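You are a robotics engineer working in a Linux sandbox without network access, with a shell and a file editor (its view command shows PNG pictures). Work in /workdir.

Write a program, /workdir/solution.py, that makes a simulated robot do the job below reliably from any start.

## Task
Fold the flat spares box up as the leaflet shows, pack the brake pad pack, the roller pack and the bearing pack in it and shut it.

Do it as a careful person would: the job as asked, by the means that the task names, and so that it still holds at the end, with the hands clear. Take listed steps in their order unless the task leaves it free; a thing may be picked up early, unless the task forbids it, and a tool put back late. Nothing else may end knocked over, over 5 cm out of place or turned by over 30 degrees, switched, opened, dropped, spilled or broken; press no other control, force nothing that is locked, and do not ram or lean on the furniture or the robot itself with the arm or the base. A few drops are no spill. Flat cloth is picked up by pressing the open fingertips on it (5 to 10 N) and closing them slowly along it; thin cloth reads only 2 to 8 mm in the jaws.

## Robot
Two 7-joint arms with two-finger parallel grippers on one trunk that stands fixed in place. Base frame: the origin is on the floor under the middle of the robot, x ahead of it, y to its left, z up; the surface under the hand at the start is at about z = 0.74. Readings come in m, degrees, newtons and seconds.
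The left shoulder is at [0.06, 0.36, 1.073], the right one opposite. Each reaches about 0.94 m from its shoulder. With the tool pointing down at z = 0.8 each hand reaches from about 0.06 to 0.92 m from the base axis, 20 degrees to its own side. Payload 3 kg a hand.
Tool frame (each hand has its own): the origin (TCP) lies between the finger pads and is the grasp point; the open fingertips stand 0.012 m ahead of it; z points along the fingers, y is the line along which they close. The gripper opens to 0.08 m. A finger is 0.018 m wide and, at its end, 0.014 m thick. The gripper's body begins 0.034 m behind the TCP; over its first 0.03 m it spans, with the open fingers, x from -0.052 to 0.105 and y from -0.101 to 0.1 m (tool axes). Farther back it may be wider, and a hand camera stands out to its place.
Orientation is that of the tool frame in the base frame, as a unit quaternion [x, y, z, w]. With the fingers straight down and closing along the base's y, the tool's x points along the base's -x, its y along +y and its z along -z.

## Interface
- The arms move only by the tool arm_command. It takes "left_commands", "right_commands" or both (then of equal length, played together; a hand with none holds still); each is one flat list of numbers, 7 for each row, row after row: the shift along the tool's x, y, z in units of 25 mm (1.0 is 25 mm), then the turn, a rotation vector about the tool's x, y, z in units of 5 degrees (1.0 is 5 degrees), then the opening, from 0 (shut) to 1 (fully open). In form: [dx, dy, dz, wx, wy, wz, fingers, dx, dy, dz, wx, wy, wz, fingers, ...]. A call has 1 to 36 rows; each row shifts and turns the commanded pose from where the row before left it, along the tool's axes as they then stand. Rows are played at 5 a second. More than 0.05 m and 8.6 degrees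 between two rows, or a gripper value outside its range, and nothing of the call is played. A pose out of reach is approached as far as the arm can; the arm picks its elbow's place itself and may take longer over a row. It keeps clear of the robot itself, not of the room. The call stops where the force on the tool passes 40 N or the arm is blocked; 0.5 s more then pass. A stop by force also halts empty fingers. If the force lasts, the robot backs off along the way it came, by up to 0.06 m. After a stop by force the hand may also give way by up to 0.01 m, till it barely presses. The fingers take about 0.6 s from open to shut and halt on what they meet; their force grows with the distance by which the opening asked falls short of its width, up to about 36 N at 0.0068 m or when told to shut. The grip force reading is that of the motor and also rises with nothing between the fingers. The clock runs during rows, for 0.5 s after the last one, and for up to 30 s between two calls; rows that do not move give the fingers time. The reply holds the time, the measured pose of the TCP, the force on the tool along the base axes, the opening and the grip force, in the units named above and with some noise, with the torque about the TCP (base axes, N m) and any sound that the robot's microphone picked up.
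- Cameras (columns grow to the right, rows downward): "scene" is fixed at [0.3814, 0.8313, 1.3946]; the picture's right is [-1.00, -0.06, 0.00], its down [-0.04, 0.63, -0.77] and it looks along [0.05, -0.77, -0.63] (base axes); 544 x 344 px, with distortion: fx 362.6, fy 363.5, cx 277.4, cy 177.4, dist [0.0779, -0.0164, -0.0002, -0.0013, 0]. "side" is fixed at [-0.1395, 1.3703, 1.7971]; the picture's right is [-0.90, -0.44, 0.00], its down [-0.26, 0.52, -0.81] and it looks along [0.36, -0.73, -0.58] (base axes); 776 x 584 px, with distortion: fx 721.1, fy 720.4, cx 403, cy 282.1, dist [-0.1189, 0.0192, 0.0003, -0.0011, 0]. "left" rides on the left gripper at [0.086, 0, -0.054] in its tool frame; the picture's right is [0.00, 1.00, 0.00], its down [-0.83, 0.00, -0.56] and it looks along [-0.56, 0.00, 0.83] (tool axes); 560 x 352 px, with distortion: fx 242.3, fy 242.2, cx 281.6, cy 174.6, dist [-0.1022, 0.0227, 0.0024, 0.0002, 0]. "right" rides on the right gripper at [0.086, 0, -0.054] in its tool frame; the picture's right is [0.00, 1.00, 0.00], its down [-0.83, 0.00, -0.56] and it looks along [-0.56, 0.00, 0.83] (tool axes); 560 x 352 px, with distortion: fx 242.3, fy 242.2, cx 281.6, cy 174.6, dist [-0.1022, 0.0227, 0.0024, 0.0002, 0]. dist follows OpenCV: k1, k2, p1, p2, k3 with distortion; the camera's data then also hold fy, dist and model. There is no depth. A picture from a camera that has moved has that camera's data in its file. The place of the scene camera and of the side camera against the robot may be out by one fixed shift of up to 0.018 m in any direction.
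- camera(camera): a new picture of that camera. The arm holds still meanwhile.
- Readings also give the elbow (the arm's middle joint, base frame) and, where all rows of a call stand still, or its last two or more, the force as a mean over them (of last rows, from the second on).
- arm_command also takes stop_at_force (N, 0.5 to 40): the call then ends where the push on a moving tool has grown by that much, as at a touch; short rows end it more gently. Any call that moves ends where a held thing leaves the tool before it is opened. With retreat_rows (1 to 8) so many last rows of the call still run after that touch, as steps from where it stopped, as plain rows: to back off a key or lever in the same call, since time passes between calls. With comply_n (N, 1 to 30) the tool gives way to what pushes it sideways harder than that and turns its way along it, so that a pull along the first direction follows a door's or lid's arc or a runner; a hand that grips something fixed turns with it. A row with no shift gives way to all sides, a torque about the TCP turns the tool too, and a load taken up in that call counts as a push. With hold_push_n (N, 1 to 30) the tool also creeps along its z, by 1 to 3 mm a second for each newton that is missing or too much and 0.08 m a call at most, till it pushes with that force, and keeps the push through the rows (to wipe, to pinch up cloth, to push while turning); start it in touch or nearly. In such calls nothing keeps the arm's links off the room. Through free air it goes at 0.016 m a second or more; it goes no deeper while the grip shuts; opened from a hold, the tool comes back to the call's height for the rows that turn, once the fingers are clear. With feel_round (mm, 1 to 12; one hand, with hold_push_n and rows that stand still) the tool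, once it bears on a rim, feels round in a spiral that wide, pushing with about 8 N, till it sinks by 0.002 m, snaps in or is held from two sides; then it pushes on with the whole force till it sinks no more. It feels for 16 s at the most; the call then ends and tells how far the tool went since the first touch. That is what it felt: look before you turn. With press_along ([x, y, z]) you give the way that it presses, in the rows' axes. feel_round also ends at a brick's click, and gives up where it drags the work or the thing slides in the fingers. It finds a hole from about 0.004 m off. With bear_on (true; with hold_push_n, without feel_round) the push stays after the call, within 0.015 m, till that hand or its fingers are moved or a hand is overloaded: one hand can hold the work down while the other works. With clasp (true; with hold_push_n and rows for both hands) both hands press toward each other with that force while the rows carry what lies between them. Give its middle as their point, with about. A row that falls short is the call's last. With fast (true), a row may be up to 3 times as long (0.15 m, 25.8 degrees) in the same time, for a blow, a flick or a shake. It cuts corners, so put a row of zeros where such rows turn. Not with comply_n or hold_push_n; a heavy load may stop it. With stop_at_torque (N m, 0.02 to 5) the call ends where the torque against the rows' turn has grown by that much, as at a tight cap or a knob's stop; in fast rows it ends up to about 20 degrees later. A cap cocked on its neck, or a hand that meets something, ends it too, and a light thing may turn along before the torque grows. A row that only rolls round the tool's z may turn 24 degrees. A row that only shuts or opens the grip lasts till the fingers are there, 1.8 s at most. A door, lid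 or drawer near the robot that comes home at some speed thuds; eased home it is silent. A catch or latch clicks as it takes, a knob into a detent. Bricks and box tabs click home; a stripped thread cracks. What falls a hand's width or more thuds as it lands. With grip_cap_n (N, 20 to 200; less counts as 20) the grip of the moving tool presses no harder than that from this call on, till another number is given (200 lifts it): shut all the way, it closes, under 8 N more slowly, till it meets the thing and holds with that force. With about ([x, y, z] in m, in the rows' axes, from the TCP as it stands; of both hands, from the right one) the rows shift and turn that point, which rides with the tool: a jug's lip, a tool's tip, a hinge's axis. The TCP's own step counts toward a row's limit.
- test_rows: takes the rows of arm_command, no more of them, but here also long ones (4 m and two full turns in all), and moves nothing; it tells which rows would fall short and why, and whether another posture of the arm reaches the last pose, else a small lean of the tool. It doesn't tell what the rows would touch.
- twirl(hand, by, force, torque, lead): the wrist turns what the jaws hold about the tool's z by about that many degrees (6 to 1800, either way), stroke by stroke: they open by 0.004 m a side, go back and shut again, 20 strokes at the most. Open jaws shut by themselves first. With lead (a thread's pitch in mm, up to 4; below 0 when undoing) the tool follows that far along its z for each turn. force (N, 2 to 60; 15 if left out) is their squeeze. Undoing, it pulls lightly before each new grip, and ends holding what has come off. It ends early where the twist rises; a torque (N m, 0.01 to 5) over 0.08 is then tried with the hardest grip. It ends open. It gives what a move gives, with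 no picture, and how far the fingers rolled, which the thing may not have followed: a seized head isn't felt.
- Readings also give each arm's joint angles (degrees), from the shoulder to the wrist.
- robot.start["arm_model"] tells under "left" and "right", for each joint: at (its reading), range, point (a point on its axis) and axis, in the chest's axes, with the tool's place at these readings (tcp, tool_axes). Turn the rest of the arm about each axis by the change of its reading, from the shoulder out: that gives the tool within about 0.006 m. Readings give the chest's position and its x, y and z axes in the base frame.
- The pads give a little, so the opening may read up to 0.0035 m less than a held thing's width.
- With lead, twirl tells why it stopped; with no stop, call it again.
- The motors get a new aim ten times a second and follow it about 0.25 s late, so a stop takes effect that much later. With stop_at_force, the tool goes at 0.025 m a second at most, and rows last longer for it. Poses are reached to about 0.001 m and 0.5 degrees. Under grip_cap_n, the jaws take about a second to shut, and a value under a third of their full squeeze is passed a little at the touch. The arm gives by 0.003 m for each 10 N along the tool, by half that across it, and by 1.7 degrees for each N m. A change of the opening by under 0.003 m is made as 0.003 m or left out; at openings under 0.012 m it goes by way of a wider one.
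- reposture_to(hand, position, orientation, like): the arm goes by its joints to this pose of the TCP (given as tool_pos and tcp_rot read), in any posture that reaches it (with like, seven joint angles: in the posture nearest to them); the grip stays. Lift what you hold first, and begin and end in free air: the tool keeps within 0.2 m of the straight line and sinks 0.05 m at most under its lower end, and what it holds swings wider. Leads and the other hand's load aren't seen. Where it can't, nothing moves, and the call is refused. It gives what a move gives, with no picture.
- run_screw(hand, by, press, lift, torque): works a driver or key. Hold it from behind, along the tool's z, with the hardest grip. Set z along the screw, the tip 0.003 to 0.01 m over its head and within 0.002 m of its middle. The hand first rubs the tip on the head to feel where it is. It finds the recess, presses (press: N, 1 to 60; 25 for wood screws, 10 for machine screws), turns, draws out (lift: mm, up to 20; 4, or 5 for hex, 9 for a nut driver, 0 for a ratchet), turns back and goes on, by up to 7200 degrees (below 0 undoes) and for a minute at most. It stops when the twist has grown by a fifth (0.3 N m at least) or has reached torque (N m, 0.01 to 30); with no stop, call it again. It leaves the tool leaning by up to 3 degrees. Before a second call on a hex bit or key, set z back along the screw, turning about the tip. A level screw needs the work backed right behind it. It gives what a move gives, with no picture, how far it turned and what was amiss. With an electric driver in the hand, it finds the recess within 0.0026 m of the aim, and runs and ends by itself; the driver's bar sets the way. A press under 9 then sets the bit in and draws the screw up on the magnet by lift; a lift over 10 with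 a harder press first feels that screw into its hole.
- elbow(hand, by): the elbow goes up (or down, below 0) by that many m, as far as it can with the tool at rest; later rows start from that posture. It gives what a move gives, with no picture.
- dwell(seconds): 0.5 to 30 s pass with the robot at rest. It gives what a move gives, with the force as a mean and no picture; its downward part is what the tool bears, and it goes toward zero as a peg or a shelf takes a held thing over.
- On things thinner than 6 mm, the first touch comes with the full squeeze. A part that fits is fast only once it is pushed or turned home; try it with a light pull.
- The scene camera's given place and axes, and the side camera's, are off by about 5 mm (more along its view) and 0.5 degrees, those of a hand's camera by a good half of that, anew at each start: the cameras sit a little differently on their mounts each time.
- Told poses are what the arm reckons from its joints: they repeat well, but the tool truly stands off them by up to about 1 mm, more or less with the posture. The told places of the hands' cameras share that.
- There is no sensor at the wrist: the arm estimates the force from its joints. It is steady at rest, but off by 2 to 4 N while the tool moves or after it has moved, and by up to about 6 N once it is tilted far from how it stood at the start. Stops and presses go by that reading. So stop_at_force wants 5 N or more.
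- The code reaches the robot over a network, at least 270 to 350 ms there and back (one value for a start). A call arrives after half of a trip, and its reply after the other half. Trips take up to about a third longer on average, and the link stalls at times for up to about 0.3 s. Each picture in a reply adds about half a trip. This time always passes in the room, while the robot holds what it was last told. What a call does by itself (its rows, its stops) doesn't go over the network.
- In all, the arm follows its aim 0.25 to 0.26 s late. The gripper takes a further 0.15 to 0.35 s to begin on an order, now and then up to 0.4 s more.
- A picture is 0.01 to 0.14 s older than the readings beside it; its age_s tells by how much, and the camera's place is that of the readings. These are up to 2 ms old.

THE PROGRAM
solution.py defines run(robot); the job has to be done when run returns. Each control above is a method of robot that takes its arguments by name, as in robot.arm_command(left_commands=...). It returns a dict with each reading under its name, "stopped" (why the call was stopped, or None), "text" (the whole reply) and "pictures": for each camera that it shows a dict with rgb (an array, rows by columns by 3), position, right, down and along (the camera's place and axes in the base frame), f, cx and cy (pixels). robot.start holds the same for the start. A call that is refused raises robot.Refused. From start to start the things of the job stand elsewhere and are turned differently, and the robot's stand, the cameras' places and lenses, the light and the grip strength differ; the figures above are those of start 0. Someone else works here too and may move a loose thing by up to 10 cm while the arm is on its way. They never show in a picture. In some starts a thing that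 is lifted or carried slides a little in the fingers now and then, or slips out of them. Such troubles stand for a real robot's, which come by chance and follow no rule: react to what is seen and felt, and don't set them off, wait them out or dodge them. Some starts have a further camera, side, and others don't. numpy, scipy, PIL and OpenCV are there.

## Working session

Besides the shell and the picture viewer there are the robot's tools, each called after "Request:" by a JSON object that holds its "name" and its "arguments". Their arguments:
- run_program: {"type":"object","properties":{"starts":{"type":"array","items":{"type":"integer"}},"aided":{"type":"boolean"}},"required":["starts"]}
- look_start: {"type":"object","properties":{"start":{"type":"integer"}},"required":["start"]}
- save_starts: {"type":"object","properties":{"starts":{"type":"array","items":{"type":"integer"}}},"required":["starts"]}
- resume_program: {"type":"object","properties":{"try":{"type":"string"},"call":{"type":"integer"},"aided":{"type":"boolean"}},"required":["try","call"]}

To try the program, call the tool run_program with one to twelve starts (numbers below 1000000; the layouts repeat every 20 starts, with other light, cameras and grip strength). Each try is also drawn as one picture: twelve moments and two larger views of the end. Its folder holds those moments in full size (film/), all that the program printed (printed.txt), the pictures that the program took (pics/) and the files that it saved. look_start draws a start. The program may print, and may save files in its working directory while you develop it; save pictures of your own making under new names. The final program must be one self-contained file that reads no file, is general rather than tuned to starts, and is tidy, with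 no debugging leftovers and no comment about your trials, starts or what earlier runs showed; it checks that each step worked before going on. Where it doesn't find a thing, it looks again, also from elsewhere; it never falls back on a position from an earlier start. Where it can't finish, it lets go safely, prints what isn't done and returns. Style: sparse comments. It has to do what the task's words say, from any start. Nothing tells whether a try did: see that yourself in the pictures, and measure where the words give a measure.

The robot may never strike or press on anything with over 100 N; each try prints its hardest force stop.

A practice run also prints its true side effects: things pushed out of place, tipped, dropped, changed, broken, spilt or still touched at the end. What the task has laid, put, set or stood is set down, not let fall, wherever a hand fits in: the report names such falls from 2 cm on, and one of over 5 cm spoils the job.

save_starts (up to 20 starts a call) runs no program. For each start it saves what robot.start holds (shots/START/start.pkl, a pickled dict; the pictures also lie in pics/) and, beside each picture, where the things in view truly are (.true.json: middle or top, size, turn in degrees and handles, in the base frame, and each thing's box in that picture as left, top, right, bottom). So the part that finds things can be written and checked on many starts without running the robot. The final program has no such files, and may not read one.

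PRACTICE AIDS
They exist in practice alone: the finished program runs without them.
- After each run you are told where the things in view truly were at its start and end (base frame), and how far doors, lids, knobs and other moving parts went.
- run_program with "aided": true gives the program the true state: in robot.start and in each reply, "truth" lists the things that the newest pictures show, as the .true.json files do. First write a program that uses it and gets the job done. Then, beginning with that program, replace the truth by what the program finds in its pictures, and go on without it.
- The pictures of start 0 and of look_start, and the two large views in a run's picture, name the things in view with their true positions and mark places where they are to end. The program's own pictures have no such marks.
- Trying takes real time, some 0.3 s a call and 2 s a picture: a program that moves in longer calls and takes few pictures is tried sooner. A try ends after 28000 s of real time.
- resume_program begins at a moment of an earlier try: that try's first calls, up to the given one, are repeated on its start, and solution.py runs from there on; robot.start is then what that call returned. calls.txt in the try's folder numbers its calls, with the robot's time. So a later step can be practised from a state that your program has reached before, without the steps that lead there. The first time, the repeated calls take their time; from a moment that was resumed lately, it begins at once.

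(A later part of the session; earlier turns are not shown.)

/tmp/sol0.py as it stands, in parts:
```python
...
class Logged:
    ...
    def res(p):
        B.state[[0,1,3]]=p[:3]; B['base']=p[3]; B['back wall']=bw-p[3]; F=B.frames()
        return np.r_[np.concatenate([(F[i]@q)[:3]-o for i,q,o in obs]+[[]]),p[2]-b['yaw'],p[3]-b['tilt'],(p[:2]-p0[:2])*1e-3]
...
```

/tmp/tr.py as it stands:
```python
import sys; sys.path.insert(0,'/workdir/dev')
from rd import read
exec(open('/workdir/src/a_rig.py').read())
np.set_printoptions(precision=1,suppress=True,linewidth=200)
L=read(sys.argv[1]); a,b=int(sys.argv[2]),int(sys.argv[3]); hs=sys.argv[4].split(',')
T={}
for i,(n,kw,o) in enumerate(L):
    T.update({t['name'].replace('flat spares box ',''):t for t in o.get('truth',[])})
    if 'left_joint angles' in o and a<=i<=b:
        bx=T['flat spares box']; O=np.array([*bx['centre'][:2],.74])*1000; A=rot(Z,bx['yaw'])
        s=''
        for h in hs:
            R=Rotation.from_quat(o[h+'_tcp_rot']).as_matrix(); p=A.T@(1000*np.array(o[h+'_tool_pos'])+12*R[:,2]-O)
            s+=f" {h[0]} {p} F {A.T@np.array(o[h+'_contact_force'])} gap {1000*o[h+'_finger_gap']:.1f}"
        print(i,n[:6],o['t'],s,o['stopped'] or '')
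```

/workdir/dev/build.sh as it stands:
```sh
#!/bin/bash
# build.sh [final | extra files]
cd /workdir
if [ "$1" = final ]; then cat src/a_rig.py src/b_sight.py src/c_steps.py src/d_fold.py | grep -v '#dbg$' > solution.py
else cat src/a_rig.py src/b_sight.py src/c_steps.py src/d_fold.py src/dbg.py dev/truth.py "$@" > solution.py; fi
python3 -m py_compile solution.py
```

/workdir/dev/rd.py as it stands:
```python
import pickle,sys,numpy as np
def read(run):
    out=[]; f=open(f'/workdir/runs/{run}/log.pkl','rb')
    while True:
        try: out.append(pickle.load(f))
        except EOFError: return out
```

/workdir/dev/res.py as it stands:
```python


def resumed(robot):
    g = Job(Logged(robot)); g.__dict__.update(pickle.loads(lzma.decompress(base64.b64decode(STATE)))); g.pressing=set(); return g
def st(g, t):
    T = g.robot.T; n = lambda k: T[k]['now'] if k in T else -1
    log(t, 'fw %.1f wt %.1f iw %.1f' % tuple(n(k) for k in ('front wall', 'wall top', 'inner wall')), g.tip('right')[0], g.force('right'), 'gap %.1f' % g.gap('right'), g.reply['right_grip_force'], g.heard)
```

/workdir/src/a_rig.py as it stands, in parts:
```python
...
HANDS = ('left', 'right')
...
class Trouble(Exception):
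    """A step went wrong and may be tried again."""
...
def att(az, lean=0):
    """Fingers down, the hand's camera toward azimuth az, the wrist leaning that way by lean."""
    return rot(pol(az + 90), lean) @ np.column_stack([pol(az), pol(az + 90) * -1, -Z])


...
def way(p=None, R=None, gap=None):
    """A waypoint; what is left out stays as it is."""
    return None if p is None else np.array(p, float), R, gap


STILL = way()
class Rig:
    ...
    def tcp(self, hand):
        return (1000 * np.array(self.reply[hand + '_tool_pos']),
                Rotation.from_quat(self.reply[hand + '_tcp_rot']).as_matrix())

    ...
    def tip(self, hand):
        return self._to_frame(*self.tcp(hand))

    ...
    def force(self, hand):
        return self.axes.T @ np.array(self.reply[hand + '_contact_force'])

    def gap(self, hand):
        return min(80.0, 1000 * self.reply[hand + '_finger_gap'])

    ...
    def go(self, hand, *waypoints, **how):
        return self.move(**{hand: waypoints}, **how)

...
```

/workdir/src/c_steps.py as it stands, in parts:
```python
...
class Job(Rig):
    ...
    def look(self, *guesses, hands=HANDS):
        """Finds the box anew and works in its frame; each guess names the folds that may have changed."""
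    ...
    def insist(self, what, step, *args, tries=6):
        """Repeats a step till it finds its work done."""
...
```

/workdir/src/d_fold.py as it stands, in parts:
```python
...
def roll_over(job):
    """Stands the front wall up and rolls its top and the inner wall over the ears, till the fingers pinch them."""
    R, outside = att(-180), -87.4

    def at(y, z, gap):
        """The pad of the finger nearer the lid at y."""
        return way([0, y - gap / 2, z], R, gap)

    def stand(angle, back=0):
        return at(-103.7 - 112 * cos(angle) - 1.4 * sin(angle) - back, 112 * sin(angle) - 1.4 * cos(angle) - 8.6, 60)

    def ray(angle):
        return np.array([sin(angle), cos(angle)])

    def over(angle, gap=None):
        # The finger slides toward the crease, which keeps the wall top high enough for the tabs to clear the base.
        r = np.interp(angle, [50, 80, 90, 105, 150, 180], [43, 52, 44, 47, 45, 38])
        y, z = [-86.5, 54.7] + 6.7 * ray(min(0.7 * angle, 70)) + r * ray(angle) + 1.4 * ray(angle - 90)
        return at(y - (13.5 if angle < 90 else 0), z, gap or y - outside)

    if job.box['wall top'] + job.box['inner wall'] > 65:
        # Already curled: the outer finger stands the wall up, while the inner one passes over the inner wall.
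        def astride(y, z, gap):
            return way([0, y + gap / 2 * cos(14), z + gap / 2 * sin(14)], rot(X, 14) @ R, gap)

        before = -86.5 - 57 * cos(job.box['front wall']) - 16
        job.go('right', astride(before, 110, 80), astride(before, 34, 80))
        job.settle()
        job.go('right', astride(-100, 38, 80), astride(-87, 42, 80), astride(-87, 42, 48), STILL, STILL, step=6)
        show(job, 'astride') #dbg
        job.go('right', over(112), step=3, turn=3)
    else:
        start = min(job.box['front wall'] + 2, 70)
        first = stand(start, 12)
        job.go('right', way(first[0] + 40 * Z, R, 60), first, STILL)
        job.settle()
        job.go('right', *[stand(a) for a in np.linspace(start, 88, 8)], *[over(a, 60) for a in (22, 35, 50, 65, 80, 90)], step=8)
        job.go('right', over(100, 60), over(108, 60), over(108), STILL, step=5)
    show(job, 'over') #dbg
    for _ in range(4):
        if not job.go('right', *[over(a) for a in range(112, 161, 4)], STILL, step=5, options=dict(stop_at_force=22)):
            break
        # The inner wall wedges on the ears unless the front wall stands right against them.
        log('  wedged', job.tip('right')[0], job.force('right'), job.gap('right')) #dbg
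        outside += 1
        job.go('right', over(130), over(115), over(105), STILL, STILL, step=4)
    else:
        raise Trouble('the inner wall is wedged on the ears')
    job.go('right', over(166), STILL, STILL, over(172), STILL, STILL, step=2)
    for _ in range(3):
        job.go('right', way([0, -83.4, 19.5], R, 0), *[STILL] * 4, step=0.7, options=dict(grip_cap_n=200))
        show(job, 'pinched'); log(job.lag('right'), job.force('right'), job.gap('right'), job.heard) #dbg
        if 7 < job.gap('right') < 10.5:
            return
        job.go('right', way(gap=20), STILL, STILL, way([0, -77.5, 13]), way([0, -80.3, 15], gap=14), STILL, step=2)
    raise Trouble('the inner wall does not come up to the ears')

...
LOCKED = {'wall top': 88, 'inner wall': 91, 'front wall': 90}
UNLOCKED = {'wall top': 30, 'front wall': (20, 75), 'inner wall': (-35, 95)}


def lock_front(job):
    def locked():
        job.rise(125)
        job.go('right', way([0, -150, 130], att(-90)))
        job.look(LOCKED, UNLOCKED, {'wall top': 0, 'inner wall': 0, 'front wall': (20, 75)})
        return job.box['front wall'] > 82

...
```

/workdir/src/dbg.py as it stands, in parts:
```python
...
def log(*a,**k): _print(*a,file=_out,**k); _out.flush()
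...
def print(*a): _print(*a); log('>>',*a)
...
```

```bash
cd /workdir && python3 /tmp/tr.py 081_start19 224 246 right,left | cut -c1-260; grep -n "LOOK c224" -B3 runs/081_start19/trace.txt | cut -c1-200
```

```text
225 arm_co 455.1  r [   0.9 -149.8  129.7] F [ 1.3 -0.  -0.6] gap 0.0 l [ -0.2 164.9 125.1] F [-1.  -1.9 -0.3] gap 76.4 
226 arm_co 456.6  r [   0.8 -150.   129.7] F [ 1.5 -0.2 -0.3] gap 0.0 l [ -1.1 164.1  14. ] F [-1.7 -1.7  0.1] gap 76.4 
227 arm_co 459.0  r [   0.8 -149.9  129.7] F [ 1.9  0.2 -0.4] gap 0.0 l [ -1.1 164.2   4.6] F [-0.9  0.2 12. ] gap 76.4 
228 arm_co 460.4  r [   0.7 -150.   129.8] F [ 2.1  0.2 -0.3] gap 0.0 l [ -1.1 164.2   4.4] F [-1.2  1.5 21.2] gap 76.4 
229 arm_co 461.6  r [   0.7 -150.   129.8] F [ 2.3 -0.  -0.1] gap 0.0 l [ -1.1 164.1   4.4] F [-1.1  2.7 24.5] gap 76.4 
230 arm_co 465.4  r [   1.6 -226.3   69.4] F [0.9 0.6 0.4] gap 60.2 l [ -1.1 164.1   4.4] F [-1.5  2.7 25. ] gap 76.4 
231 arm_co 472.1  r [  1.2 -67.8  59.9] F [ 1.1 -3.1  5.1] gap 59.9 l [ -1.1 164.1   4.4] F [-0.7  2.3 24. ] gap 76.4 
232 arm_co 474.6  r [  0.6 -62.3  43.5] F [ 1.7 -1.4  1.8] gap 52.2 l [ -1.2 164.    4.4] F [-1.2  2.6 24.4] gap 76.4 
233 arm_co 477.5  r [  1.  -96.3  27. ] F [ 0.3 -1.4 -0.1] gap 34.2 l [ -1.4 139.6   4.9] F [-0.7 -0.5  2. ] gap 76.6 stopped in row 10 (right hand): the force on the tool changed by as much as was asked; the commanded pose now lies on the row's line, as far a
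234 arm_co 478.9  r [  1.8 -96.2  28.6] F [ 1.9 -1.7 -0.6] gap 34.2 l [ -0.4 139.4   4.3] F [-4.3  2.5 27.9] gap 76.6 
235 arm_co 481.5  r [  0.2 -84.7  47.1] F [ 0.2 -0.9 -0.6] gap 52.4 l [ -1.4 139.7   4.3] F [-4.3  2.3 27.8] gap 76.6 
236 arm_co 485.3  r [   0.  -103.4   18.5] F [-2.6 -7.3  3.6] gap 31.4 l [ -1.5 139.6   4.3] F [-4.   2.4 27.6] gap 76.6 
237 arm_co 487.6  r [   0.  -104.6   18.5] F [-1.8 -1.5  1.2] gap 30.8 l [ -1.3 139.5   4.3] F [-3.9  2.  27.6] gap 76.6 
238 arm_co 490.4  r [   0.2 -108.7   20.8] F [ 0.5 -2.1  0. ] gap 26.6 l [ -1.3 139.5   4.3] F [-3.9  2.1 27.8] gap 76.6 
239 arm_co 493.4  r [   0.2 -106.5   15.6] F [ 0.5 -6.   0.8] gap 26.2 l [ -1.3 139.6   4.3] F [-3.8  2.  27.7] gap 76.6 
240 arm_co 496.6  r [   0.4 -108.    21.2] F [ 1.3 -0.6 -0.8] gap 25.5 l [ -1.3 139.6   4.3] F [-3.7  2.  27.7] gap 76.6 
241 arm_co 499.6  r [   0.5 -108.    16. ] F [ 0.1 -7.2 -0.9] gap 25.3 l [ -1.2 139.6   4.3] F [-3.9  2.3 27.6] gap 76.6 
242 arm_co 502.8  r [   0.5 -108.9   21.4] F [ 0.9 -2.9 -1.4] gap 25.1 l [ -1.2 139.6   4.3] F [-3.7  2.1 27.8] gap 76.6 
243 arm_co 505.7  r [   0.6 -106.8   16.7] F [-0.4 -3.4 -0.5] gap 25.3 l [ -1.2 139.6   4.3] F [-3.8  2.1 27.6] gap 76.6 
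244 arm_co 508.3  r [   0.2 -106.6   17.5] F [0.1 0.6 0.1] gap 46.4 l [ -1.2 139.6   4.3] F [-3.7  2.  27.7] gap 76.6 
245 arm_co 510.3  r [   0.3 -107.7  171.7] F [0.4 0.  0. ] gap 46.4 l [ -1.2 139.6   4.3] F [-3.5  1.8 27.3] gap 76.6 
246 arm_co 512.3  r [   0.3 -107.2  171.6] F [ 0.4  1.  -0.1] gap 46.4 l [ -0.4 140.  169.9] F [-1.3 -1.2 -1.5] gap 76.4 
74-  ## top [ 0.5  0.5 20. ] 13.0 10 bw=7 fw=79 iw=2 nbe=92 nfe=88 ns=87 lid=4 fbe=93 ffe=88 fs=86 wt=3
75-LOOK c221 t450 [451.3  52.1  13.3] 158/184 err [0.  0.5 0.1] nbe 92+5 fw 42+3
76-== lock the inner wall c221 t450 50 31
77:LOOK c224 t452 [451.3  51.7  13.4] 153/181 err [0.1 0.1 0.1] fw 42+2 wt 1-1 iw 1-1
```

```bash
cd /workdir && for s in 13 11 0 12 14 15 17 19; do echo "--- $s"; grep "## over" runs/081_start$s/trace.txt | head -1| cut -c1-170;  sed -n '/== lock/,$p' runs/081_start$s/trace.txt | grep "## pinched" -A1 | head -2| cut -c1-170; done; sed -n '/== fold up the far side/,/== lock/p' runs/081_start19/trace.txt | cut -c1-200
```

```text
--- 13
  ## over [1.3 0.9 1. ] 9.0 0 fw=91 iw=57 nbe=92 nfe=95 ns=84 fbe=93 ffe=95 fs=84 wt=51
  ## pinched [1.5 1.9 3. ] 9.0 0 bw=-2 fw=90 iw=121 nbe=92 nfe=90 ns=88 lid=2 fbe=93 ffe=90 fs=87 wt=58
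[-0.2  1.3 -0.6] [ 0.3  2.7 -0.4] 8.7 
--- 11
  ## over [ 0.3 -0.6  1. ] 18.0 0 fw=91 iw=48 nbe=92 nfe=95 ns=85 fbe=93 ffe=95 fs=85 wt=58
  ## pinched [0.6 0.4 3. ] 18.0 0 bw=-1 fw=90 iw=121 nbe=92 nfe=90 ns=88 lid=2 fbe=93 ffe=90 fs=87 wt=59
[-0.8  0.6  0.8] [3.  4.5 0.5] 8.6 
--- 0
  ## over [ 0.2 -0.4  1. ] 11.0 0 fw=89 iw=56 nbe=94 nfe=93 ns=84 fbe=94 ffe=93 fs=84 wt=54
  ## pinched [ 0.6 -3.5  2. ] 11.0 0 fw=90 iw=121 nbe=94 nfe=90 ns=87 fbe=94 ffe=90 fs=88 wt=58
[ 0.9 -2.4 -0.5] [ 0.9 -2.5 -2.6] 8.6 
--- 12
  ## over [ 1.2 -0.5  1. ] 10.0 0 fw=91 iw=52 nbe=92 nfe=95 ns=85 fbe=94 ffe=95 fs=85 wt=56
  ## pinched [ 0.2 -0.3  2. ] 10.0 0 fw=90 iw=120 nbe=92 nfe=90 ns=88 fbe=94 ffe=90 fs=87 wt=59
[ 0.5 -0.2 -1.1] [ 3.3 -2.9  2.2] 8.8 
--- 14
  ## over [ 0.5 -0.   1. ] 13.0 0 fw=91 iw=53 nbe=101 nfe=95 ns=84 fbe=92 ffe=95 fs=84 wt=53
  ## pinched [0.7 0.9 2. ] 13.0 0 fw=90 iw=121 nbe=101 nfe=90 ns=86 fbe=92 ffe=90 fs=88 wt=58
[ 0.6  0.7 -0.8] [1.2 1.5 0. ] 8.6 
--- 15
  ## over [-0.3  1.8  1. ] 10.0 0 fw=90 iw=59 nbe=93 nfe=93 ns=84 fbe=93 ffe=93 fs=84 wt=51
  ## pinched [-0.6 -0.1  3. ] 10.0 0 fw=90 iw=121 nbe=93 nfe=90 ns=87 lid=1 fbe=93 ffe=90 fs=88 wt=58
[ 0.4  0.4 -0.4] [ 1.1  0.2 -0.8] 8.7 
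--- 17
  ## over [0.9 0.7 1. ] 18.0 0 fw=91 iw=49 nbe=91 nfe=95 ns=85 fbe=93 ffe=95 fs=85 wt=58
  ## pinched [ 1.2 -1.5  2. ] 17.0 0 fw=90 iw=121 nbe=91 nfe=90 ns=88 fbe=93 ffe=90 fs=88 wt=59
[ 1.2 -0.9 -0.3] [ 4.3 -2.   1.3] 8.6 
--- 19
  ## over [-0.2  0.4  1. ] 13.0 0 fw=90 iw=30 nbe=92 nfe=91 ns=84 fbe=93 ffe=91 fs=84 wt=28
  ## pinched [ 0.5 24.9  5. ] 13.0 1 fw=41 iw=130 nbe=92 nfe=81 ns=84 lid=1 fbe=92 ffe=80 fs=84 wt=-16
[-0.1 -0.4  1.3] [ 0.5 -2.1  0. ] 26.599999999999998 
== fold up the far side wall c87 t149 53 36
LOOK c90 t150 [449.6  52.3  12.6] 192/192 err [-0.3  1.   0.1] fs 0+1 fbe 0+1 ffe 0+1
  press right [0.1 0.4 8.9] [ 0.2 -6.1 25.4] 0.9
  lift left lev 0.2 z 1.7 edge -1.0 give 5.3 push 8.2
  top r -0.6 [15.3  1.3  4.8]
LOOK c109 t184 [447.5  53.3  13.2] 71/71 err [-0.2  0.8  0.2] fs 11-0
  bend [5.6 0.2 8.5] [ 6.9  3.3 20.1]
  ## top [ 0.4 -0.4  1. ] 13.0 0 fbe=-27 ffe=-27 fs=147
LOOK c116 t206 [447.5  53.7  13.1] 190/198 err [0.  1.1 0.1] fs 92-1 fbe -33-0 ffe -34+1
== fold up the near side wall c116 t206 53 31
LOOK c120 t210 [448.4  53.6  13. ] 178/182 err [0.9 0.9 0. ] ns 0+1 nbe 0+2 nfe 0+1
  press left [0.8 0.2 8. ] [-4.4  7.3 21.5] -0.39999999999999997
  lift right lev 0.3 z 1.5 edge -1.1 give 3.7 push 8.0
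  top r -7.0 [-0.2  0.4 -0.5]
LOOK c137 t241 [452.7  52.9  13.1] 66/66 err [ 0.8  0.8 -0.1] ns 7+0
  bend [-5.6  0.8  6.6] [-15.9  -5.8  19.5]
  ## top [ 0.1 -0.9  1. ] 13.0 0 nbe=-36 nfe=-36 ns=150 fbe=-33 ffe=-34 fs=92
LOOK c144 t264 [451.9  53.2  13.2] 178/192 err [0.2 1.  0.1] ns 94-0 nbe -38-1 nfe -38+0
== fold in the back ears c145 t268 57 42
LOOK c150 t274 [451.8  52.7  13.2] 194/211 err [0.1 0.6 0.1] fbe -33-2 nbe -38-2
  press right [ 0.2 -0.8  8.8] [-5.3 -2.  23.1] 1.0
  ## pinched [ 0.1 -0.8  2. ] 13.0 0 nbe=156 nfe=-38 ns=90 fbe=-33 ffe=-34 fs=92
  ## pinched [ 0.1 -0.8  2. ] 13.0 0 nbe=93 nfe=-38 ns=88 fbe=158 ffe=-34 fs=95
LOOK c166 t323 [451.4  52.4  13.3] 196/218 err [0.3 0.5 0.1] fbe 93+1 nbe 93+3
== fold in the front ears c166 t323 47 37
LOOK c169 t327 [451.4  52.4  13.3] 168/188 err [0.3 0.4 0.1] ffe -34-0 nfe -38-1
  press left [-1.2 -0.3  7.8] [-0.8  2.3 24.3] 0.1
  ## pinched [-0.4 -0.3  1. ] 13.0 0 nbe=93 nfe=-38 ns=88 fbe=93 ffe=137 fs=89
  ## pinched [-0.4 -0.3  2. ] 13.0 0 nbe=93 nfe=138 ns=89 fbe=93 ffe=80 fs=86
LOOK c185 t375 [451.5  52.1  13.4] 151/178 err [0.3 0.2 0.1] ffe 80+0 nfe 81+1
== fold up the front wall c185 t375 51 31
LOOK c188 t378 [451.3  52.2  13.3] 111/134 err [0.1 0.3 0.1] nbe 93+4 fw 0+2
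  press left [-0.2 -0.4  7.9] [-2.8  2.9 23.3] -0.9999999999999999
  lift right lev 0.3 z 0.9 edge -1.0 give 4.1 push 8.2
  top r -1.6 [ 2.  -8.7  1.1]
  lift right lev 0.3 z 0.5 edge 0.4 give 3.9 push 7.7
  top r -3.8 [ 0.4 -5.3  1.9]
LOOK c214 t431 [450.7  52.4  13.5] 35/35 err [-0.6  0.8  0.2] nbe 92+4 fw 10+0
  bend [ 0.6  0.8 -0.2] [ 0.9 -3.3  0. ]
  ## top [ 0.5  0.5 20. ] 13.0 10 bw=7 fw=79 iw=2 nbe=92 nfe=88 ns=87 lid=4 fbe=93 ffe=88 fs=86 wt=3
LOOK c221 t450 [451.3  52.1  13.3] 158/184 err [0.  0.5 0.1] nbe 92+5 fw 42+3
== lock the inner wall c221 t450 50 31
```

```bash
cd /workdir && ls runs/081_start19/pics | sed -n 1,6p; ls runs/081_start19/pics | wc -l; cat dev/rd.py dev/mont.py; python3 - <<'E'
import sys; sys.path.insert(0,'dev')
from rd import read
import numpy as np
for run in ('081_start19','081_start15'):
    L=read(run)
    i0=[i for i,(n,kw,o) in enumerate(L) if n=='arm_command' and kw.get('stop_at_force')==22][0]
    for i in range(i0-4,i0+2):
        n,kw,o=L[i]
        T={t['name'].replace('flat spares box ',''):t for t in o.get('truth',[])}
        print(run,i,n,list(o.get('pictures',{})),{k:(T[k]['now'],T[k].get('centre')) for k in('front wall','wall top','inner wall') if k in T})
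E
```

```text
000_left.json
000_left.png
000_right.json
000_right.png
000_scene.json
000_scene.png
120
import pickle,sys,numpy as np
def read(run):
    out=[]; f=open(f'/workdir/runs/{run}/log.pkl','rb')
    while True:
        try: out.append(pickle.load(f))
        except EOFError: return out
import sys,glob,numpy as np
from PIL import Image
fs=sys.argv[2:]; n=int(sys.argv[1]); ims=[Image.open(f).convert('RGB').resize((560,352)) for f in fs]
while len(ims)%n: ims.append(Image.new('RGB',(560,352)))
Image.fromarray(np.vstack([np.hstack([np.array(i) for i in ims[k:k+n]]) for k in range(0,len(ims),n)])).save('/tmp/a.png')
081_start19 229 arm_command [] {'front wall': (41.7, [0.476, -0.052, 0.759]), 'wall top': (1.0, [0.481, -0.074, 0.779]), 'inner wall': (1.1, [0.486, -0.094, 0.799])}
081_start19 230 arm_command [] {'front wall': (41.7, [0.476, -0.052, 0.759]), 'wall top': (1.0, [0.481, -0.074, 0.779]), 'inner wall': (1.1, [0.486, -0.094, 0.799])}
081_start19 231 arm_command [] {'front wall': (91.3, [0.471, -0.032, 0.768]), 'wall top': (54.9, [0.47, -0.029, 0.796]), 'inner wall': (34.1, [0.464, 0.0, 0.798])}
081_start19 232 arm_command [] {'front wall': (90.0, [0.471, -0.033, 0.768]), 'wall top': (27.5, [0.471, -0.031, 0.798]), 'inner wall': (29.9, [0.466, -0.008, 0.815])}
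081_start19 233 arm_command [] {'front wall': (51.4, [0.469, -0.023, 0.771]), 'wall top': (41.2, [0.473, -0.038, 0.796]), 'inner wall': (71.6, [0.467, -0.013, 0.806])}
081_start19 234 arm_command [] {'front wall': (51.3, [0.469, -0.023, 0.773]), 'wall top': (39.9, [0.473, -0.038, 0.798]), 'inner wall': (72.3, [0.467, -0.013, 0.807])}
081_start15 240 arm_command [] {'front wall': (43.0, [0.441, -0.068, 0.76]), 'wall top': (4.3, [0.445, -0.09, 0.78]), 'inner wall': (1.2, [0.449, -0.109, 0.802])}
081_start15 241 arm_command [] {'front wall': (43.0, [0.441, -0.068, 0.76]), 'wall top': (4.3, [0.445, -0.09, 0.78]), 'inner wall': (1.2, [0.449, -0.109, 0.802])}
081_start15 242 arm_command [] {'front wall': (91.3, [0.438, -0.049, 0.768]), 'wall top': (54.7, [0.437, -0.045, 0.796]), 'inner wall': (32.9, [0.432, -0.017, 0.799])}
081_start15 243 arm_command [] {'front wall': (89.6, [0.438, -0.049, 0.768]), 'wall top': (51.0, [0.437, -0.047, 0.797]), 'inner wall': (58.7, [0.432, -0.02, 0.79])}
081_start15 244 arm_command [] {'front wall': (89.1, [0.438, -0.052, 0.768]), 'wall top': (52.0, [0.437, -0.049, 0.797]), 'inner wall': (107.3, [0.435, -0.037, 0.774])}
081_start15 245 arm_command [] {'front wall': (89.1, [0.438, -0.052, 0.768]), 'wall top': (51.9, [0.438, -0.049, 0.797]), 'inner wall': (107.3, [0.436, -0.038, 0.774])}
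```

```bash
cd /workdir && python3 - <<'E'
import re
p='src/d_fold.py'; s=open(p).read()
s=s.replace("""    R, outside = att(-180), -87.4

    def at(y, z, gap):""","""    R, outside, curl = att(-180), -87.4, job.box['wall top'] + job.box['inner wall']

    def at(y, z, gap):""")
s=s.replace("""        r = np.interp(angle, [50, 80, 90, 105, 150, 180], [43, 52, 44, 47, 45, 38])
        y, z = [-86.5, 54.7] + 6.7 * ray(min(0.7 * angle, 70)) + r * ray(angle) + 1.4 * ray(angle - 90)
""","""        r = np.interp(angle, [50, 80, 90, 105, 150, 180], [43, 52, 44, 46, 45, 38])
        top = min(0.7 * angle, 70) if curl < 20 else max(0, angle - 112)
        y, z = [-86.5, 54.7] + 6.7 * ray(top) + r * ray(angle) + 1.4 * ray(angle - 90)
""")
s=s.replace("if job.box['wall top'] + job.box['inner wall'] > 65:","if curl > 65:")
s=s.replace("""        job.go('right', over(100, 60), over(108, 60), over(108), STILL, step=5)
""","""        job.go('right', over(100, 60), over(108, 60), way(gap=over(108)[2]), STILL, STILL, STILL, over(108), step=5)
""")
a=s.index("    for _ in range(4):\n        if not job.go('right', *[over(a) for a in range(112"); b=s.index("    job.go('right', over(166)")
s=s[:a]+"""    if job.go('right', *[over(a) for a in range(112, 161, 4)], STILL, step=5, options=dict(stop_at_force=22)):
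        log('  wedged', job.tip('right')[0], job.force('right'), job.gap('right')) #dbg
        raise Trouble('the inner wall is wedged on the ears')
"""+s[b:]
open(p,'w').write(s)
E
cat dev/mk.sh; ls runs/081_start19/*.pkl; sed -n 244,250p runs/081_start19/calls.txt | cut -c1-100
```

```text
#!/bin/bash
# mk.sh RUN CALL body.py : debug build that starts from a saved job state
cd /workdir
python3 - "$1" "$2" <<'P'
import sys,base64,lzma
d=open(f'/workdir/runs/{sys.argv[1]}/job_{sys.argv[2]}.pkl','rb').read()
open('/tmp/state.py','w').write("\n\nimport base64,lzma\nSTATE=%r\n"%base64.b64encode(lzma.compress(d)).decode())
P
dev/build.sh /tmp/state.py dev/res.py "$3"; ls -la solution.py
runs/081_start19/job_0.pkl
runs/081_start19/job_116.pkl
runs/081_start19/job_12.pkl
runs/081_start19/job_145.pkl
runs/081_start19/job_166.pkl
runs/081_start19/job_185.pkl
runs/081_start19/job_221.pkl
runs/081_start19/job_28.pkl
runs/081_start19/job_43.pkl
runs/081_start19/job_58.pkl
runs/081_start19/job_87.pkl
runs/081_start19/log.pkl
244 508.3 s arm_command
245 510.3 s arm_command
246 512.3 s arm_command
247 515.5 s arm_command
248 515.8 s camera
249 516.2 s camera
250 521.4 s arm_command
```

```bash
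cd /workdir && cat dev/res.py; cat > /tmp/b.py <<'E'

def run(robot):
    g=resumed(robot); g.insist('lock',lock_front,tries=3)
E
dev/mk.sh 081_start19 221 /tmp/b.py
```

```text
def resumed(robot):
    g = Job(Logged(robot)); g.__dict__.update(pickle.loads(lzma.decompress(base64.b64decode(STATE)))); g.pressing=set(); return g
def st(g, t):
    T = g.robot.T; n = lambda k: T[k]['now'] if k in T else -1
    log(t, 'fw %.1f wt %.1f iw %.1f' % tuple(n(k) for k in ('front wall', 'wall top', 'inner wall')), g.tip('right')[0], g.force('right'), 'gap %.1f' % g.gap('right'), g.reply['right_grip_force'], g.heard)
-rw-r--r-- 1 agent agent 158527 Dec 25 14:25 solution.py
```

Request:
{"name": "resume_program", "arguments": {"try": "081_start19", "call": 246, "aided": true}}

```text
start 19: the program ran to its end; ended at 577 s after 26 calls; force stops 0; side effects: none; picture: runs/082_start19/film.png
truly, at the start (base frame, m): flat spares box middle [0.398, 0.117, 0.741], turned -20.0 degrees; brake pad pack middle [0.326, -0.133, 0.75], turned 146.0 degrees; flat spares box inside top [0.399, 0.119, 0.743], turned -20.0 degrees; roller pack middle [0.535, -0.196, 0.75], turned 93.0 degrees; bearing pack middle [0.61, 0.044, 0.749], turned 178.0 degrees; flat spares box right lid wing middle [0.576, 0.291, 0.741], turned to 0.0 degrees (shut 90.0, open 0.0); flat spares box lid middle [0.474, 0.325, 0.741], turned to 0.0 degrees (shut 90.0, open 0.0); flat spares box right back ear middle [0.548, 0.182, 0.741], turned to 0.0 degrees (shut 90.0, open 0.0); leaflet middle [0.779, 0.248, 0.873], turned -90.0 degrees; flat spares box back wall middle [0.437, 0.224, 0.741], turned to -0.0 degrees (shut 90.0, open 0.0); flat spares box lid flap middle [0.51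, 0.422, 0.741], turned to 0.0 degrees (shut 90.0, open 0.0); flat spares box left lid wing middle [0.374, 0.365, 0.741], turned to 0.0 degrees (shut 90.0, open 0.0); flat spares box right side middle [0.509, 0.077, 0.741], turned to 0.0 degrees (shut 90.0, open 0.0); flat spares box left back ear middle [0.326, 0.264, 0.741], turned to 0.0 degrees (shut 90.0, open 0.0); flat spares box left side middle [0.287, 0.158, 0.741], turned to 0.0 degrees (shut 90.0, open 0.0); flat spares box right front ear middle [0.47, -0.029, 0.741], turned to -0.0 degrees (shut 90.0, open 0.0)
truly, at the end (base frame, m): flat spares box middle [0.461, 0.078, 0.742], turned 18.0 degrees; brake pad pack middle [0.465, -0.294, 0.75], turned 90.0 degrees; flat spares box inside top [0.46, 0.08, 0.743], turned 18.0 degrees; roller pack middle [0.565, -0.236, 0.75], turned 90.0 degrees; bearing pack middle [0.69, -0.16, 0.749], turned -160.0 degrees; flat spares box inner wall middle [0.5, -0.045, 0.789], turned to 90.9 degrees (shut 90.0, open 0.0); flat spares box left front ear middle [0.427, -0.025, 0.769], turned to 80.9 degrees (shut 90.0, open 0.0); flat spares box wall top middle [0.503, -0.053, 0.764], turned to 3.6 degrees (shut 90.0, open 0.0); flat spares box front wall middle [0.494, -0.027, 0.752], turned to 23.3 degrees (shut 90.0, open 0.0); flat spares box left side middle [0.373, 0.05, 0.768], turned to 88.3 degrees (shut 90.0, open 0.0); flat spares box right front ear middle [0.548, 0.014, 0.769], turned to 80.0 degrees (shut 90.0, open 0.0); flat spares box left back ear middle [0.375, 0.137, 0.769], turned to 92.0 degrees (shut 90.0, open 0.0); flat spares box right back ear middle [0.496, 0.176, 0.769], turned to 92.4 degrees (shut 90.0, open 0.0); flat spares box lid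 middle [0.393, 0.289, 0.741], turned to 0.1 degrees (shut 90.0, open 0.0); flat spares box back wall middle [0.426, 0.186, 0.742], turned to -0.1 degrees (shut 90.0, open 0.0); flat spares box right side middle [0.549, 0.107, 0.768], turned to 87.8 degrees (shut 90.0, open 0.0)
truly, parts that move: flat spares box right lid wing turns from 90 (shut) to 0 (open) degrees: 0 at the start, 0 to 0.4 on the way, 0.3 at the end; flat spares box lid turns from 90 (shut) to 0 (open) degrees: 0 at the start, -0.1 to 3.8 on the way, 0.1 at the end; flat spares box right back ear turns from 90 (shut) to 0 (open) degrees: 0 at the start, -61 to 157.6 on the way, 92.4 at the end; flat spares box back wall turns from 90 (shut) to 0 (open) degrees: -0 at the start, -1 to 6.6 on the way, -0.1 at the end; flat spares box lid flap turns from 90 (shut) to 0 (open) degrees: 0 at the start, 0 to 0.3 on the way, 0.2 at the end; flat spares box left lid wing turns from 90 (shut) to 0 (open) degrees: 0 at the start, 0 to 0.4 on the way, 0.3 at the end; flat spares box right side turns from 90 (shut) to 0 (open) degrees: 0 at the start, 0 to 156.1 on the way, 87.8 at the end; flat spares box left back ear turns from 90 (shut) to 0 (open) degrees: 0 at the start, -69.5 to 156.4 on the way, 92 at the end
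Not done yet: lock (the inner wall does not come up to the ears).
```

```bash
cd /workdir; cat runs/082_start19/trace.txt | cut -c1-200; cat runs/082_start19/printed.txt | tail -5; python3 /tmp/tr.py 082_start19 0 30 right | cut -c1-200
```

```text
== lock c0 t512 51 16
UNSURE [447.4  64.8   0.1  13.5   0.   82.6  87.1  93.8  94.1  79.9  82.2  88.2  87.1  88.1   0.3   0.1   0.5   0.4   0.1] 97.5 216.0 [0.7 1.1 0.3 0.2]
find_box 0.9002339 13.451830894722193 [444  76   0]
LOOK c3 t514 [446.4  76.7  13.6] 192/228 err [0.5 0.4 0.2] fw 45-4 wt 4+25 iw 81-19
  press left [-0.6 -0.1 14.8] [-1.7 -0.3  3.4] -0.1
  ## astride [17.9 -0.9  1. ] 19.0 0 fw=29 iw=125 nbe=92 nfe=90 ns=85 fbe=92 ffe=90 fs=85 wt=15
  ## over [17.9 -0.9  1. ] 19.0 0 fw=31 iw=117 nbe=92 nfe=90 ns=85 fbe=92 ffe=90 fs=85 wt=14
  ## pinched [14. -0.  2.] 18.0 0 fw=15 iw=147 nbe=92 nfe=85 ns=85 fbe=92 ffe=85 fs=85 wt=18
[ 37.8 -25.4   0.9] [ 3.4 -1.3  2.4] 0.0 
  ## pinched [14.9 -0.2  2. ] 18.0 0 fw=13 iw=148 nbe=92 nfe=85 ns=85 fbe=92 ffe=85 fs=85 wt=16
[ 37.6 -25.7   1.3] [1.5 0.2 0.9] 0.0 
  ## pinched [14.9 -0.2  2. ] 18.0 0 fw=14 iw=148 nbe=92 nfe=85 ns=85 fbe=92 ffe=85 fs=85 wt=16
[ 37.3 -25.9   1.9] [ 0.5 -0.3  1.1] 0.0 
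>> Not done yet: lock (the inner wall does not come up to the ears).
LOOK c26 t576 [460.9  78.6  17.8] 143/212 err [0.4 0.2 0.1] fw 23+68 wt 4+84 iw 91+0
Not done yet: lock (the inner wall does not come up to the ears).
0 start 512.3  r [   0.5 -107.2  171.5] F [ 0.4  1.  -0.1] gap 46.4 
1 arm_co 513.9  r [  -8.8 -106.6  148.7] F [ 1.1 -0.1  0.2] gap 0.0 
4 arm_co 520.3  r [  -8.9 -106.6  148.8] F [ 1.1 -0.1  0.2] gap 0.0 
5 arm_co 521.9  r [  -9.  -107.   148.8] F [ 0.1  0.3 -0.1] gap 0.0 
6 arm_co 524.3  r [  -8.9 -106.8  148.8] F [-0.   0.7 -0.2] gap 0.0 
7 arm_co 525.7  r [  -8.9 -106.8  148.8] F [ 0.1  0.8 -0.2] gap 0.0 
8 arm_co 527.0  r [  -8.9 -106.8  148.8] F [-0.1  0.8 -0.3] gap 0.0 
9 arm_co 528.4  r [  -8.9 -106.8  148.8] F [-0.   0.8 -0.3] gap 0.0 
10 arm_co 532.5  r [  12.4 -113.8   49.7] F [-0.8 -0.   2. ] gap 79.8 
11 arm_co 536.6  r [  29.6 -111.2   50. ] F [ 3.9 -0.1  2.4] gap 47.5 
12 arm_co 539.2  r [  27.  -111.4   47.6] F [0.2 0.9 1.7] gap 43.5 
13 arm_co 542.8  r [  19.9 -111.4   21.4] F [ 3.2 -0.6  2.7] gap 21.9 
14 arm_co 545.1  r [  17.  -110.2   20.5] F [2.5 0.3 3.4] gap 13.5 
15 arm_co 548.1  r [  15.5 -110.3   20.4] F [ 3.3 -1.6  2.4] gap 0.0 
16 arm_co 551.5  r [  17.  -111.3   16.3] F [ 1.9 -0.4  1.7] gap 14.1 
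17 arm_co 555.1  r [  14.3 -110.3   20.8] F [1.5 0.  0.9] gap 0.0 
18 arm_co 558.3  r [  16.2 -110.9   16.9] F [2.2 1.8 2.2] gap 13.9 
19 arm_co 561.6  r [  13.9 -110.4   21.4] F [ 0.5 -0.4  1.1] gap 0.0 
20 arm_co 565.0  r [  16.4 -110.9   16.6] F [2.8 0.5 2.4] gap 13.9 
21 arm_co 567.4  r [  16.2 -111.1   16.7] F [ 1.1 -0.4  1.4] gap 46.0 
22 arm_co 569.6  r [ -14.4 -148.2  171.7] F [ 1.5 -0.4 -0.8] gap 46.0 
23 arm_co 571.6  r [ -14.1 -148.   171.2] F [ 1.6 -0.2 -1. ] gap 46.0 
24 arm_co 575.5  r [ -51.6 -103.9  132.4] F [ 0.7 -0.1  0.2] gap 46.0 
```

```bash
cd /workdir && python3 - <<'E'
p='dev/res.py'; s=open(p).read()
s=s.replace("g.pressing=set(); return g","g.pressing=set(); g.target={h:g.tcp(h) for h in HANDS}; g.opening={h:g.gap(h) for h in HANDS}; return g")
open(p,'w').write(s)
p='src/d_fold.py'; s=open(p).read()
s=s.replace("""UNLOCKED = {'wall top': 30, 'front wall': (20, 75), 'inner wall': (-35, 95)}
""","""UNLOCKED = [{'wall top': 0, 'inner wall': 0, 'front wall': (10, 75)},
            *[{'wall top': angle, 'front wall': (10, 75), 'inner wall': (-10, 110)} for angle in (5, 30)]]
""")
s=s.replace("job.look(LOCKED, UNLOCKED, {'wall top': 0, 'inner wall': 0, 'front wall': (20, 75)})","job.look(LOCKED, *UNLOCKED)")
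open(p,'w').write(s)
E
dev/mk.sh 081_start19 221 /tmp/b.py
```

```text
-rw-r--r-- 1 agent agent 158647 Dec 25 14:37 solution.py
```

Request:
{"name": "resume_program", "arguments": {"try": "081_start19", "call": 246, "aided": true}}

```text
start 19: the program crashed; ended at 578 s after 31 calls; force stops 3, the hardest at 41 N; side effects: none; picture: runs/083_start19/film.png
truly, at the start (base frame, m): flat spares box middle [0.398, 0.117, 0.741], turned -20.0 degrees; brake pad pack middle [0.326, -0.133, 0.75], turned 146.0 degrees; flat spares box inside top [0.399, 0.119, 0.743], turned -20.0 degrees; roller pack middle [0.535, -0.196, 0.75], turned 93.0 degrees; bearing pack middle [0.61, 0.044, 0.749], turned 178.0 degrees; flat spares box right lid wing middle [0.576, 0.291, 0.741], turned to 0.0 degrees (shut 90.0, open 0.0); flat spares box lid middle [0.474, 0.325, 0.741], turned to 0.0 degrees (shut 90.0, open 0.0); flat spares box right back ear middle [0.548, 0.182, 0.741], turned to 0.0 degrees (shut 90.0, open 0.0); leaflet middle [0.779, 0.248, 0.873], turned -90.0 degrees; flat spares box back wall middle [0.437, 0.224, 0.741], turned to -0.0 degrees (shut 90.0, open 0.0); flat spares box lid flap middle [0.51, 0.422, 0.741], turned to 0.0 degrees (shut 90.0, open 0.0); flat spares box left lid wing middle [0.374, 0.365, 0.741], turned to 0.0 degrees (shut 90.0, open 0.0); flat spares box right side middle [0.509, 0.077, 0.741], turned to 0.0 degrees (shut 90.0, open 0.0); flat spares box left back ear middle [0.326, 0.264, 0.741], turned to 0.0 degrees (shut 90.0, open 0.0); flat spares box left side middle [0.287, 0.158, 0.741], turned to 0.0 degrees (shut 90.0, open 0.0); flat spares box right front ear middle [0.47, -0.029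, 0.741], turned to -0.0 degrees (shut 90.0, open 0.0)
truly, at the end (base frame, m): flat spares box middle [0.411, -0.085, 0.742], turned 104.0 degrees; brake pad pack middle [0.465, -0.294, 0.75], turned 90.0 degrees; flat spares box inside top [0.409, -0.085, 0.743], turned 104.0 degrees; roller pack middle [0.565, -0.236, 0.75], turned 90.0 degrees; bearing pack middle [0.69, -0.16, 0.749], turned -160.0 degrees; flat spares box inner wall middle [0.534, -0.055, 0.791], turned to 93.6 degrees (shut 90.0, open 0.0); flat spares box left front ear middle [0.51, -0.125, 0.768], turned to 84.0 degrees (shut 90.0, open 0.0); flat spares box right front ear middle [0.481, -0.004, 0.768], turned to 83.5 degrees (shut 90.0, open 0.0); flat spares box wall top middle [0.544, -0.053, 0.767], turned to -0.6 degrees (shut 90.0, open 0.0); flat spares box front wall middle [0.518, -0.059, 0.754], turned to 27.0 degrees (shut 90.0, open 0.0); flat spares box left side middle [0.433, -0.174, 0.768], turned to 89.6 degrees (shut 90.0, open 0.0); flat spares box right side middle [0.39, 0.004, 0.768], turned to 89.4 degrees (shut 90.0, open 0.0); flat spares box left back ear middle [0.345, -0.165, 0.768], turned to 90.8 degrees (shut 90.0, open 0.0); flat spares box right back ear middle [0.316, -0.043, 0.768], turned to 91.3 degrees (shut 90.0, open 0.0); flat spares box back wall middle [0.301, -0.111, 0.742], turned to -0.1 degrees (shut 90.0, open 0.0); flat spares box lid middle [0.197, -0.136, 0.756], turned to 10.3 degrees (shut 90.0, open 0.0)
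truly, parts that move: flat spares box right lid wing turns from 90 (shut) to 0 (open) degrees: 0 at the start, 0 to 0.8 on the way, 0.8 at the end; flat spares box lid turns from 90 (shut) to 0 (open) degrees: 0 at the start, 0 to 35.7 on the way, 10.3 at the end; flat spares box right back ear turns from 90 (shut) to 0 (open) degrees: 0 at the start, 0 to 92.5 on the way, 91.3 at the end; flat spares box back wall turns from 90 (shut) to 0 (open) degrees: -0 at the start, -0.9 to 8.1 on the way, -0.1 at the end; flat spares box lid flap turns from 90 (shut) to 0 (open) degrees: 0 at the start, 0 to 0 on the way, 0 at the end; flat spares box left lid wing turns from 90 (shut) to 0 (open) degrees: 0 at the start, 0 to 1 on the way, 1 at the end; flat spares box right side turns from 90 (shut) to 0 (open) degrees: 0 at the start, 0 to 90.3 on the way, 89.4 at the end; flat spares box left back ear turns from 90 (shut) to 0 (open) degrees: 0 at the start, 0 to 92 on the way, 90.8 at the end
Not done yet: lock (the inner wall is wedged on the ears).
Not done yet: lock (the box is not seen where it should be).
Not done yet: lock (the box is not seen where it should be).
Traceback (most recent call last):
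  File "solution.py", line 1575, in run
    g=resumed(robot); g.insist('lock',lock_front,tries=3)
                      ~~~~~~~~^^^^^^^^^^^^^^^^^^^^^^^^^^^
  File "solution.py", line 1542, in _dinsist
    return _insist(g,what,*a,**k)
  File "solution.py", line 814, in insist
    raise Unfinished(what)
<run_path>.Unfinished: lock
```

```bash
cd /workdir; cat runs/083_start19/trace.txt | cut -c1-200;  python3 /tmp/tr.py 083_start19 0 22 right,left | cut -c1-300
```

```text
== lock c0 t512 51 16
UNSURE [446.9  71.    0.   13.6  -1.   83.   84.   90.9  97.2  81.1  82.   51.1   1.5  76.    0.    0.    0.6   0.3   0.1] 98.0 168.0 [0.6 0.9 0.3 0.2]
find_box 0.9254751 13.6479758566358 [448  72   0]
LOOK c3 t516 [445.8  77.2  13.5] 132/157 err [-0.1  0.9  0.1] fw 45-0 wt 4+2 iw 81-5
  press left [-0.8  0.2  7.7] [-2.2  3.  24.7] -0.1
  ## astride [ 0.1 -0.2  2. ] 14.0 1 bw=1 fw=83 iw=108 nbe=92 nfe=88 ns=84 fbe=92 ffe=88 fs=84 wt=-13
  ## over [ 0.1 -0.2  4. ] 14.0 2 bw=2 fw=86 iw=116 nbe=92 nfe=89 ns=84 fbe=92 ffe=89 fs=84 wt=-12
  wedged [  0.2 -66.9  36.9] [1.7 0.4 4.5] 46.699999999999996
>> Not done yet: lock (the inner wall is wedged on the ears).
  restart stopped in row 5 (left hand): the force on the tool passed i
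  restart stopped in row 2 (left hand): the force on the tool passed i
  restart stopped in row 2 (left hand): the force on the tool passed i
UNSURE [436.3  70.3   0.   15.4   0.1  81.4  84.3  92.7  93.9  80.4  78.4  12.3   5.5  20.6   0.    0.2   0.6   0.4   0.1] 14.5 197.0 [1.5 1.2 0.3 0.6]
find_box 0.24260338 45.40957061879569 [136 -92   0]
LOST [418.7  71.9  -0.   11.3  -0.4  84.4  84.9  92.7  93.6  80.4  81.8  91.4  87.3  90.2   0.    0.2   0.6   0.4   0.1] 6.0 170.5 [1.7 1.7 0.3 0.6]
>> Not done yet: lock (the box is not seen where it should be).
UNSURE [436.7  73.8  -0.   10.6  -0.3  86.5  84.2  92.7  92.7  78.7  80.9  12.1  30.4 110.2   0.    0.2   0.6   0.4   0.1] 16.0 178.0 [1.2 1.1 0.3 0.5]
find_box 0.66672164 -19.39797432551487 [ 364 -304    0]
LOST [ 346.  -300.8   -0.1  -14.6   -0.3   87.6   84.2   92.3   92.8   78.7   80.9   10.     5.    14.     0.2    0.5    0.5    0.4    0.1] 16.0 120.5 [1.5 0.9 0.3 0.4]
>> Not done yet: lock (the box is not seen where it should be).
0 start 512.3  r [   0.5 -107.2  171.5] F [ 0.4  1.  -0.1] gap 46.4 l [ -0.3 140.2 169.7] F [-1.3 -1.2 -1.5] gap 76.4 
1 arm_co 515.5  r [   0.9 -174.1  130.5] F [0.9 1.1 0.6] gap 46.4 l [ -0.7 140.1 169.5] F [-2.1 -1.6 -1. ] gap 76.4 
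4 arm_co 523.9  r [   0.8 -174.2  130.4] F [-0.4 -0.2 -0.3] gap 46.4 l [ -2.3 166.6 125.2] F [-1.  -0.1  0.6] gap 76.4 
5 arm_co 525.6  r [   0.9 -174.6  130.3] F [ 0.3  0.1 -0.3] gap 46.4 l [ -2.4 166.3  13.9] F [-1.9 -1.1 -0.1] gap 76.4 
6 arm_co 528.0  r [   0.7 -174.5  130.4] F [0.3 0.1 0.1] gap 46.4 l [ -2.2 166.4   4.6] F [-2.2  1.  11.9] gap 76.4 
7 arm_co 529.4  r [   0.6 -174.6  130.5] F [0.3 0.1 0.1] gap 46.4 l [ -2.2 166.4   4.4] F [-2.4  2.5 21.3] gap 76.4 
8 arm_co 530.6  r [   0.6 -174.5  130.5] F [0.5 0.3 0.1] gap 46.4 l [ -2.3 166.3   4.3] F [-2.2  3.  24.7] gap 76.4 
9 arm_co 534.4  r [   0.8 -104.    43.6] F [1.2 1.3 1.3] gap 80.0 l [ -2.3 166.3   4.3] F [-2.4  2.1 25. ] gap 76.4 
10 arm_co 538.4  r [ -1.3 -67.1  48.1] F [ 0.4 -8.4 -0.6] gap 51.3 l [  0.5 165.6   4.3] F [-2.1  3.8 24.8] gap 76.4 
11 arm_co 540.1  r [ -0.8 -65.5  46.2] F [ 3.3 -3.1 -0.6] gap 50.0 l [  0.4 165.6   4.3] F [-2.1  3.1 25.1] gap 76.4 
12 arm_co 542.8  r [ -0.7 -67.4  36.7] F [0.4 1.5 3.9] gap 46.7 l [ -0.1 164.7   4.8] F [-1.7 -1.8  2.5] gap 76.4 stopped in row 9 (right hand): the force on the tool changed by as much as was asked; the commanded pose now lies on the row's line, as far along as the tool got
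13 arm_co 544.2  r [ -0.7 -67.7  36.9] F [1.7 0.4 4.5] gap 46.7 l [  0.1 164.5   4.4] F [-5.8  3.8 26.2] gap 76.4 
14 arm_co 545.9  r [  0.5 -63.  107.8] F [-1.4 -5.2  1.3] gap 46.4 l [ -0.5 164.7   4.5] F [-2.5 -0.7  3. ] gap 76.4 stopped in row 5 (left hand): the force on the tool passed its limit at 40 N (the readings are from after the stop); the commanded pose is now the measured one
15 arm_co 547.2  r [  0.4 -65.6 106.2] F [ 1.7  0.4 -1.9] gap 46.2 l [ -0.4 158.9   4.5] F [-2.8 -5.3 22.7] gap 76.4 
16 arm_co 548.5  r [ -0.9 -65.8 139.1] F [-0.8  1.1 -1.2] gap 46.0 l [  3.5 151.8   4.8] F [-3.4  0.7  4.9] gap 76.6 stopped in row 2 (left hand): the force on the tool passed its limit at 40 N (the readings are from after the stop); the commanded pose is now the measured one
17 arm_co 549.9  r [ -0.5 -66.8 138. ] F [ 0.6  1.3 -2.3] gap 46.0 l [  3.8 151.7   4.3] F [ -4.  -12.   22.2] gap 76.4 
18 arm_co 551.5  r [  0.4 -66.  162.9] F [ 0.4  2.4 -2. ] gap 45.8 l [  3.5 152.5   5.9] F [-3.1 -0.8  3.6] gap 76.4 stopped in row 2 (left hand): the force on the tool passed its limit at 41 N (the readings are from after the stop); the commanded pose is now the measured one
19 arm_co 553.4  r [ -0.2 -69.6 163.5] F [ 2.  -0.8 -0.8] gap 45.0 l [  3.5 151.    4.5] F [ -2.3 -12.8  26. ] gap 76.4 
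20 arm_co 554.5  r [ -0.5 -80.7 167.3] F [ 1.1  8.  -8.9] gap 43.9 l [  2.7 144.    4.2] F [ -1.2 -10.7  26.6] gap 76.4 
21 arm_co 556.5  r [ -0.7 -91.6 169.8] F [ 0.3 -0.3 -1.2] gap 43.9 l [  0.4 137.  168.8] F [-1.2 -0.4 -0.3] gap 76.4 
22 arm_co 559.7  r [ -0.2 -97.1 130.4] F [ 1.7 -0.8 -0.6] gap 43.9 l [310.8 -93.7 168.7] F [-0.3  1.1 -0.1] gap 76.4 
```

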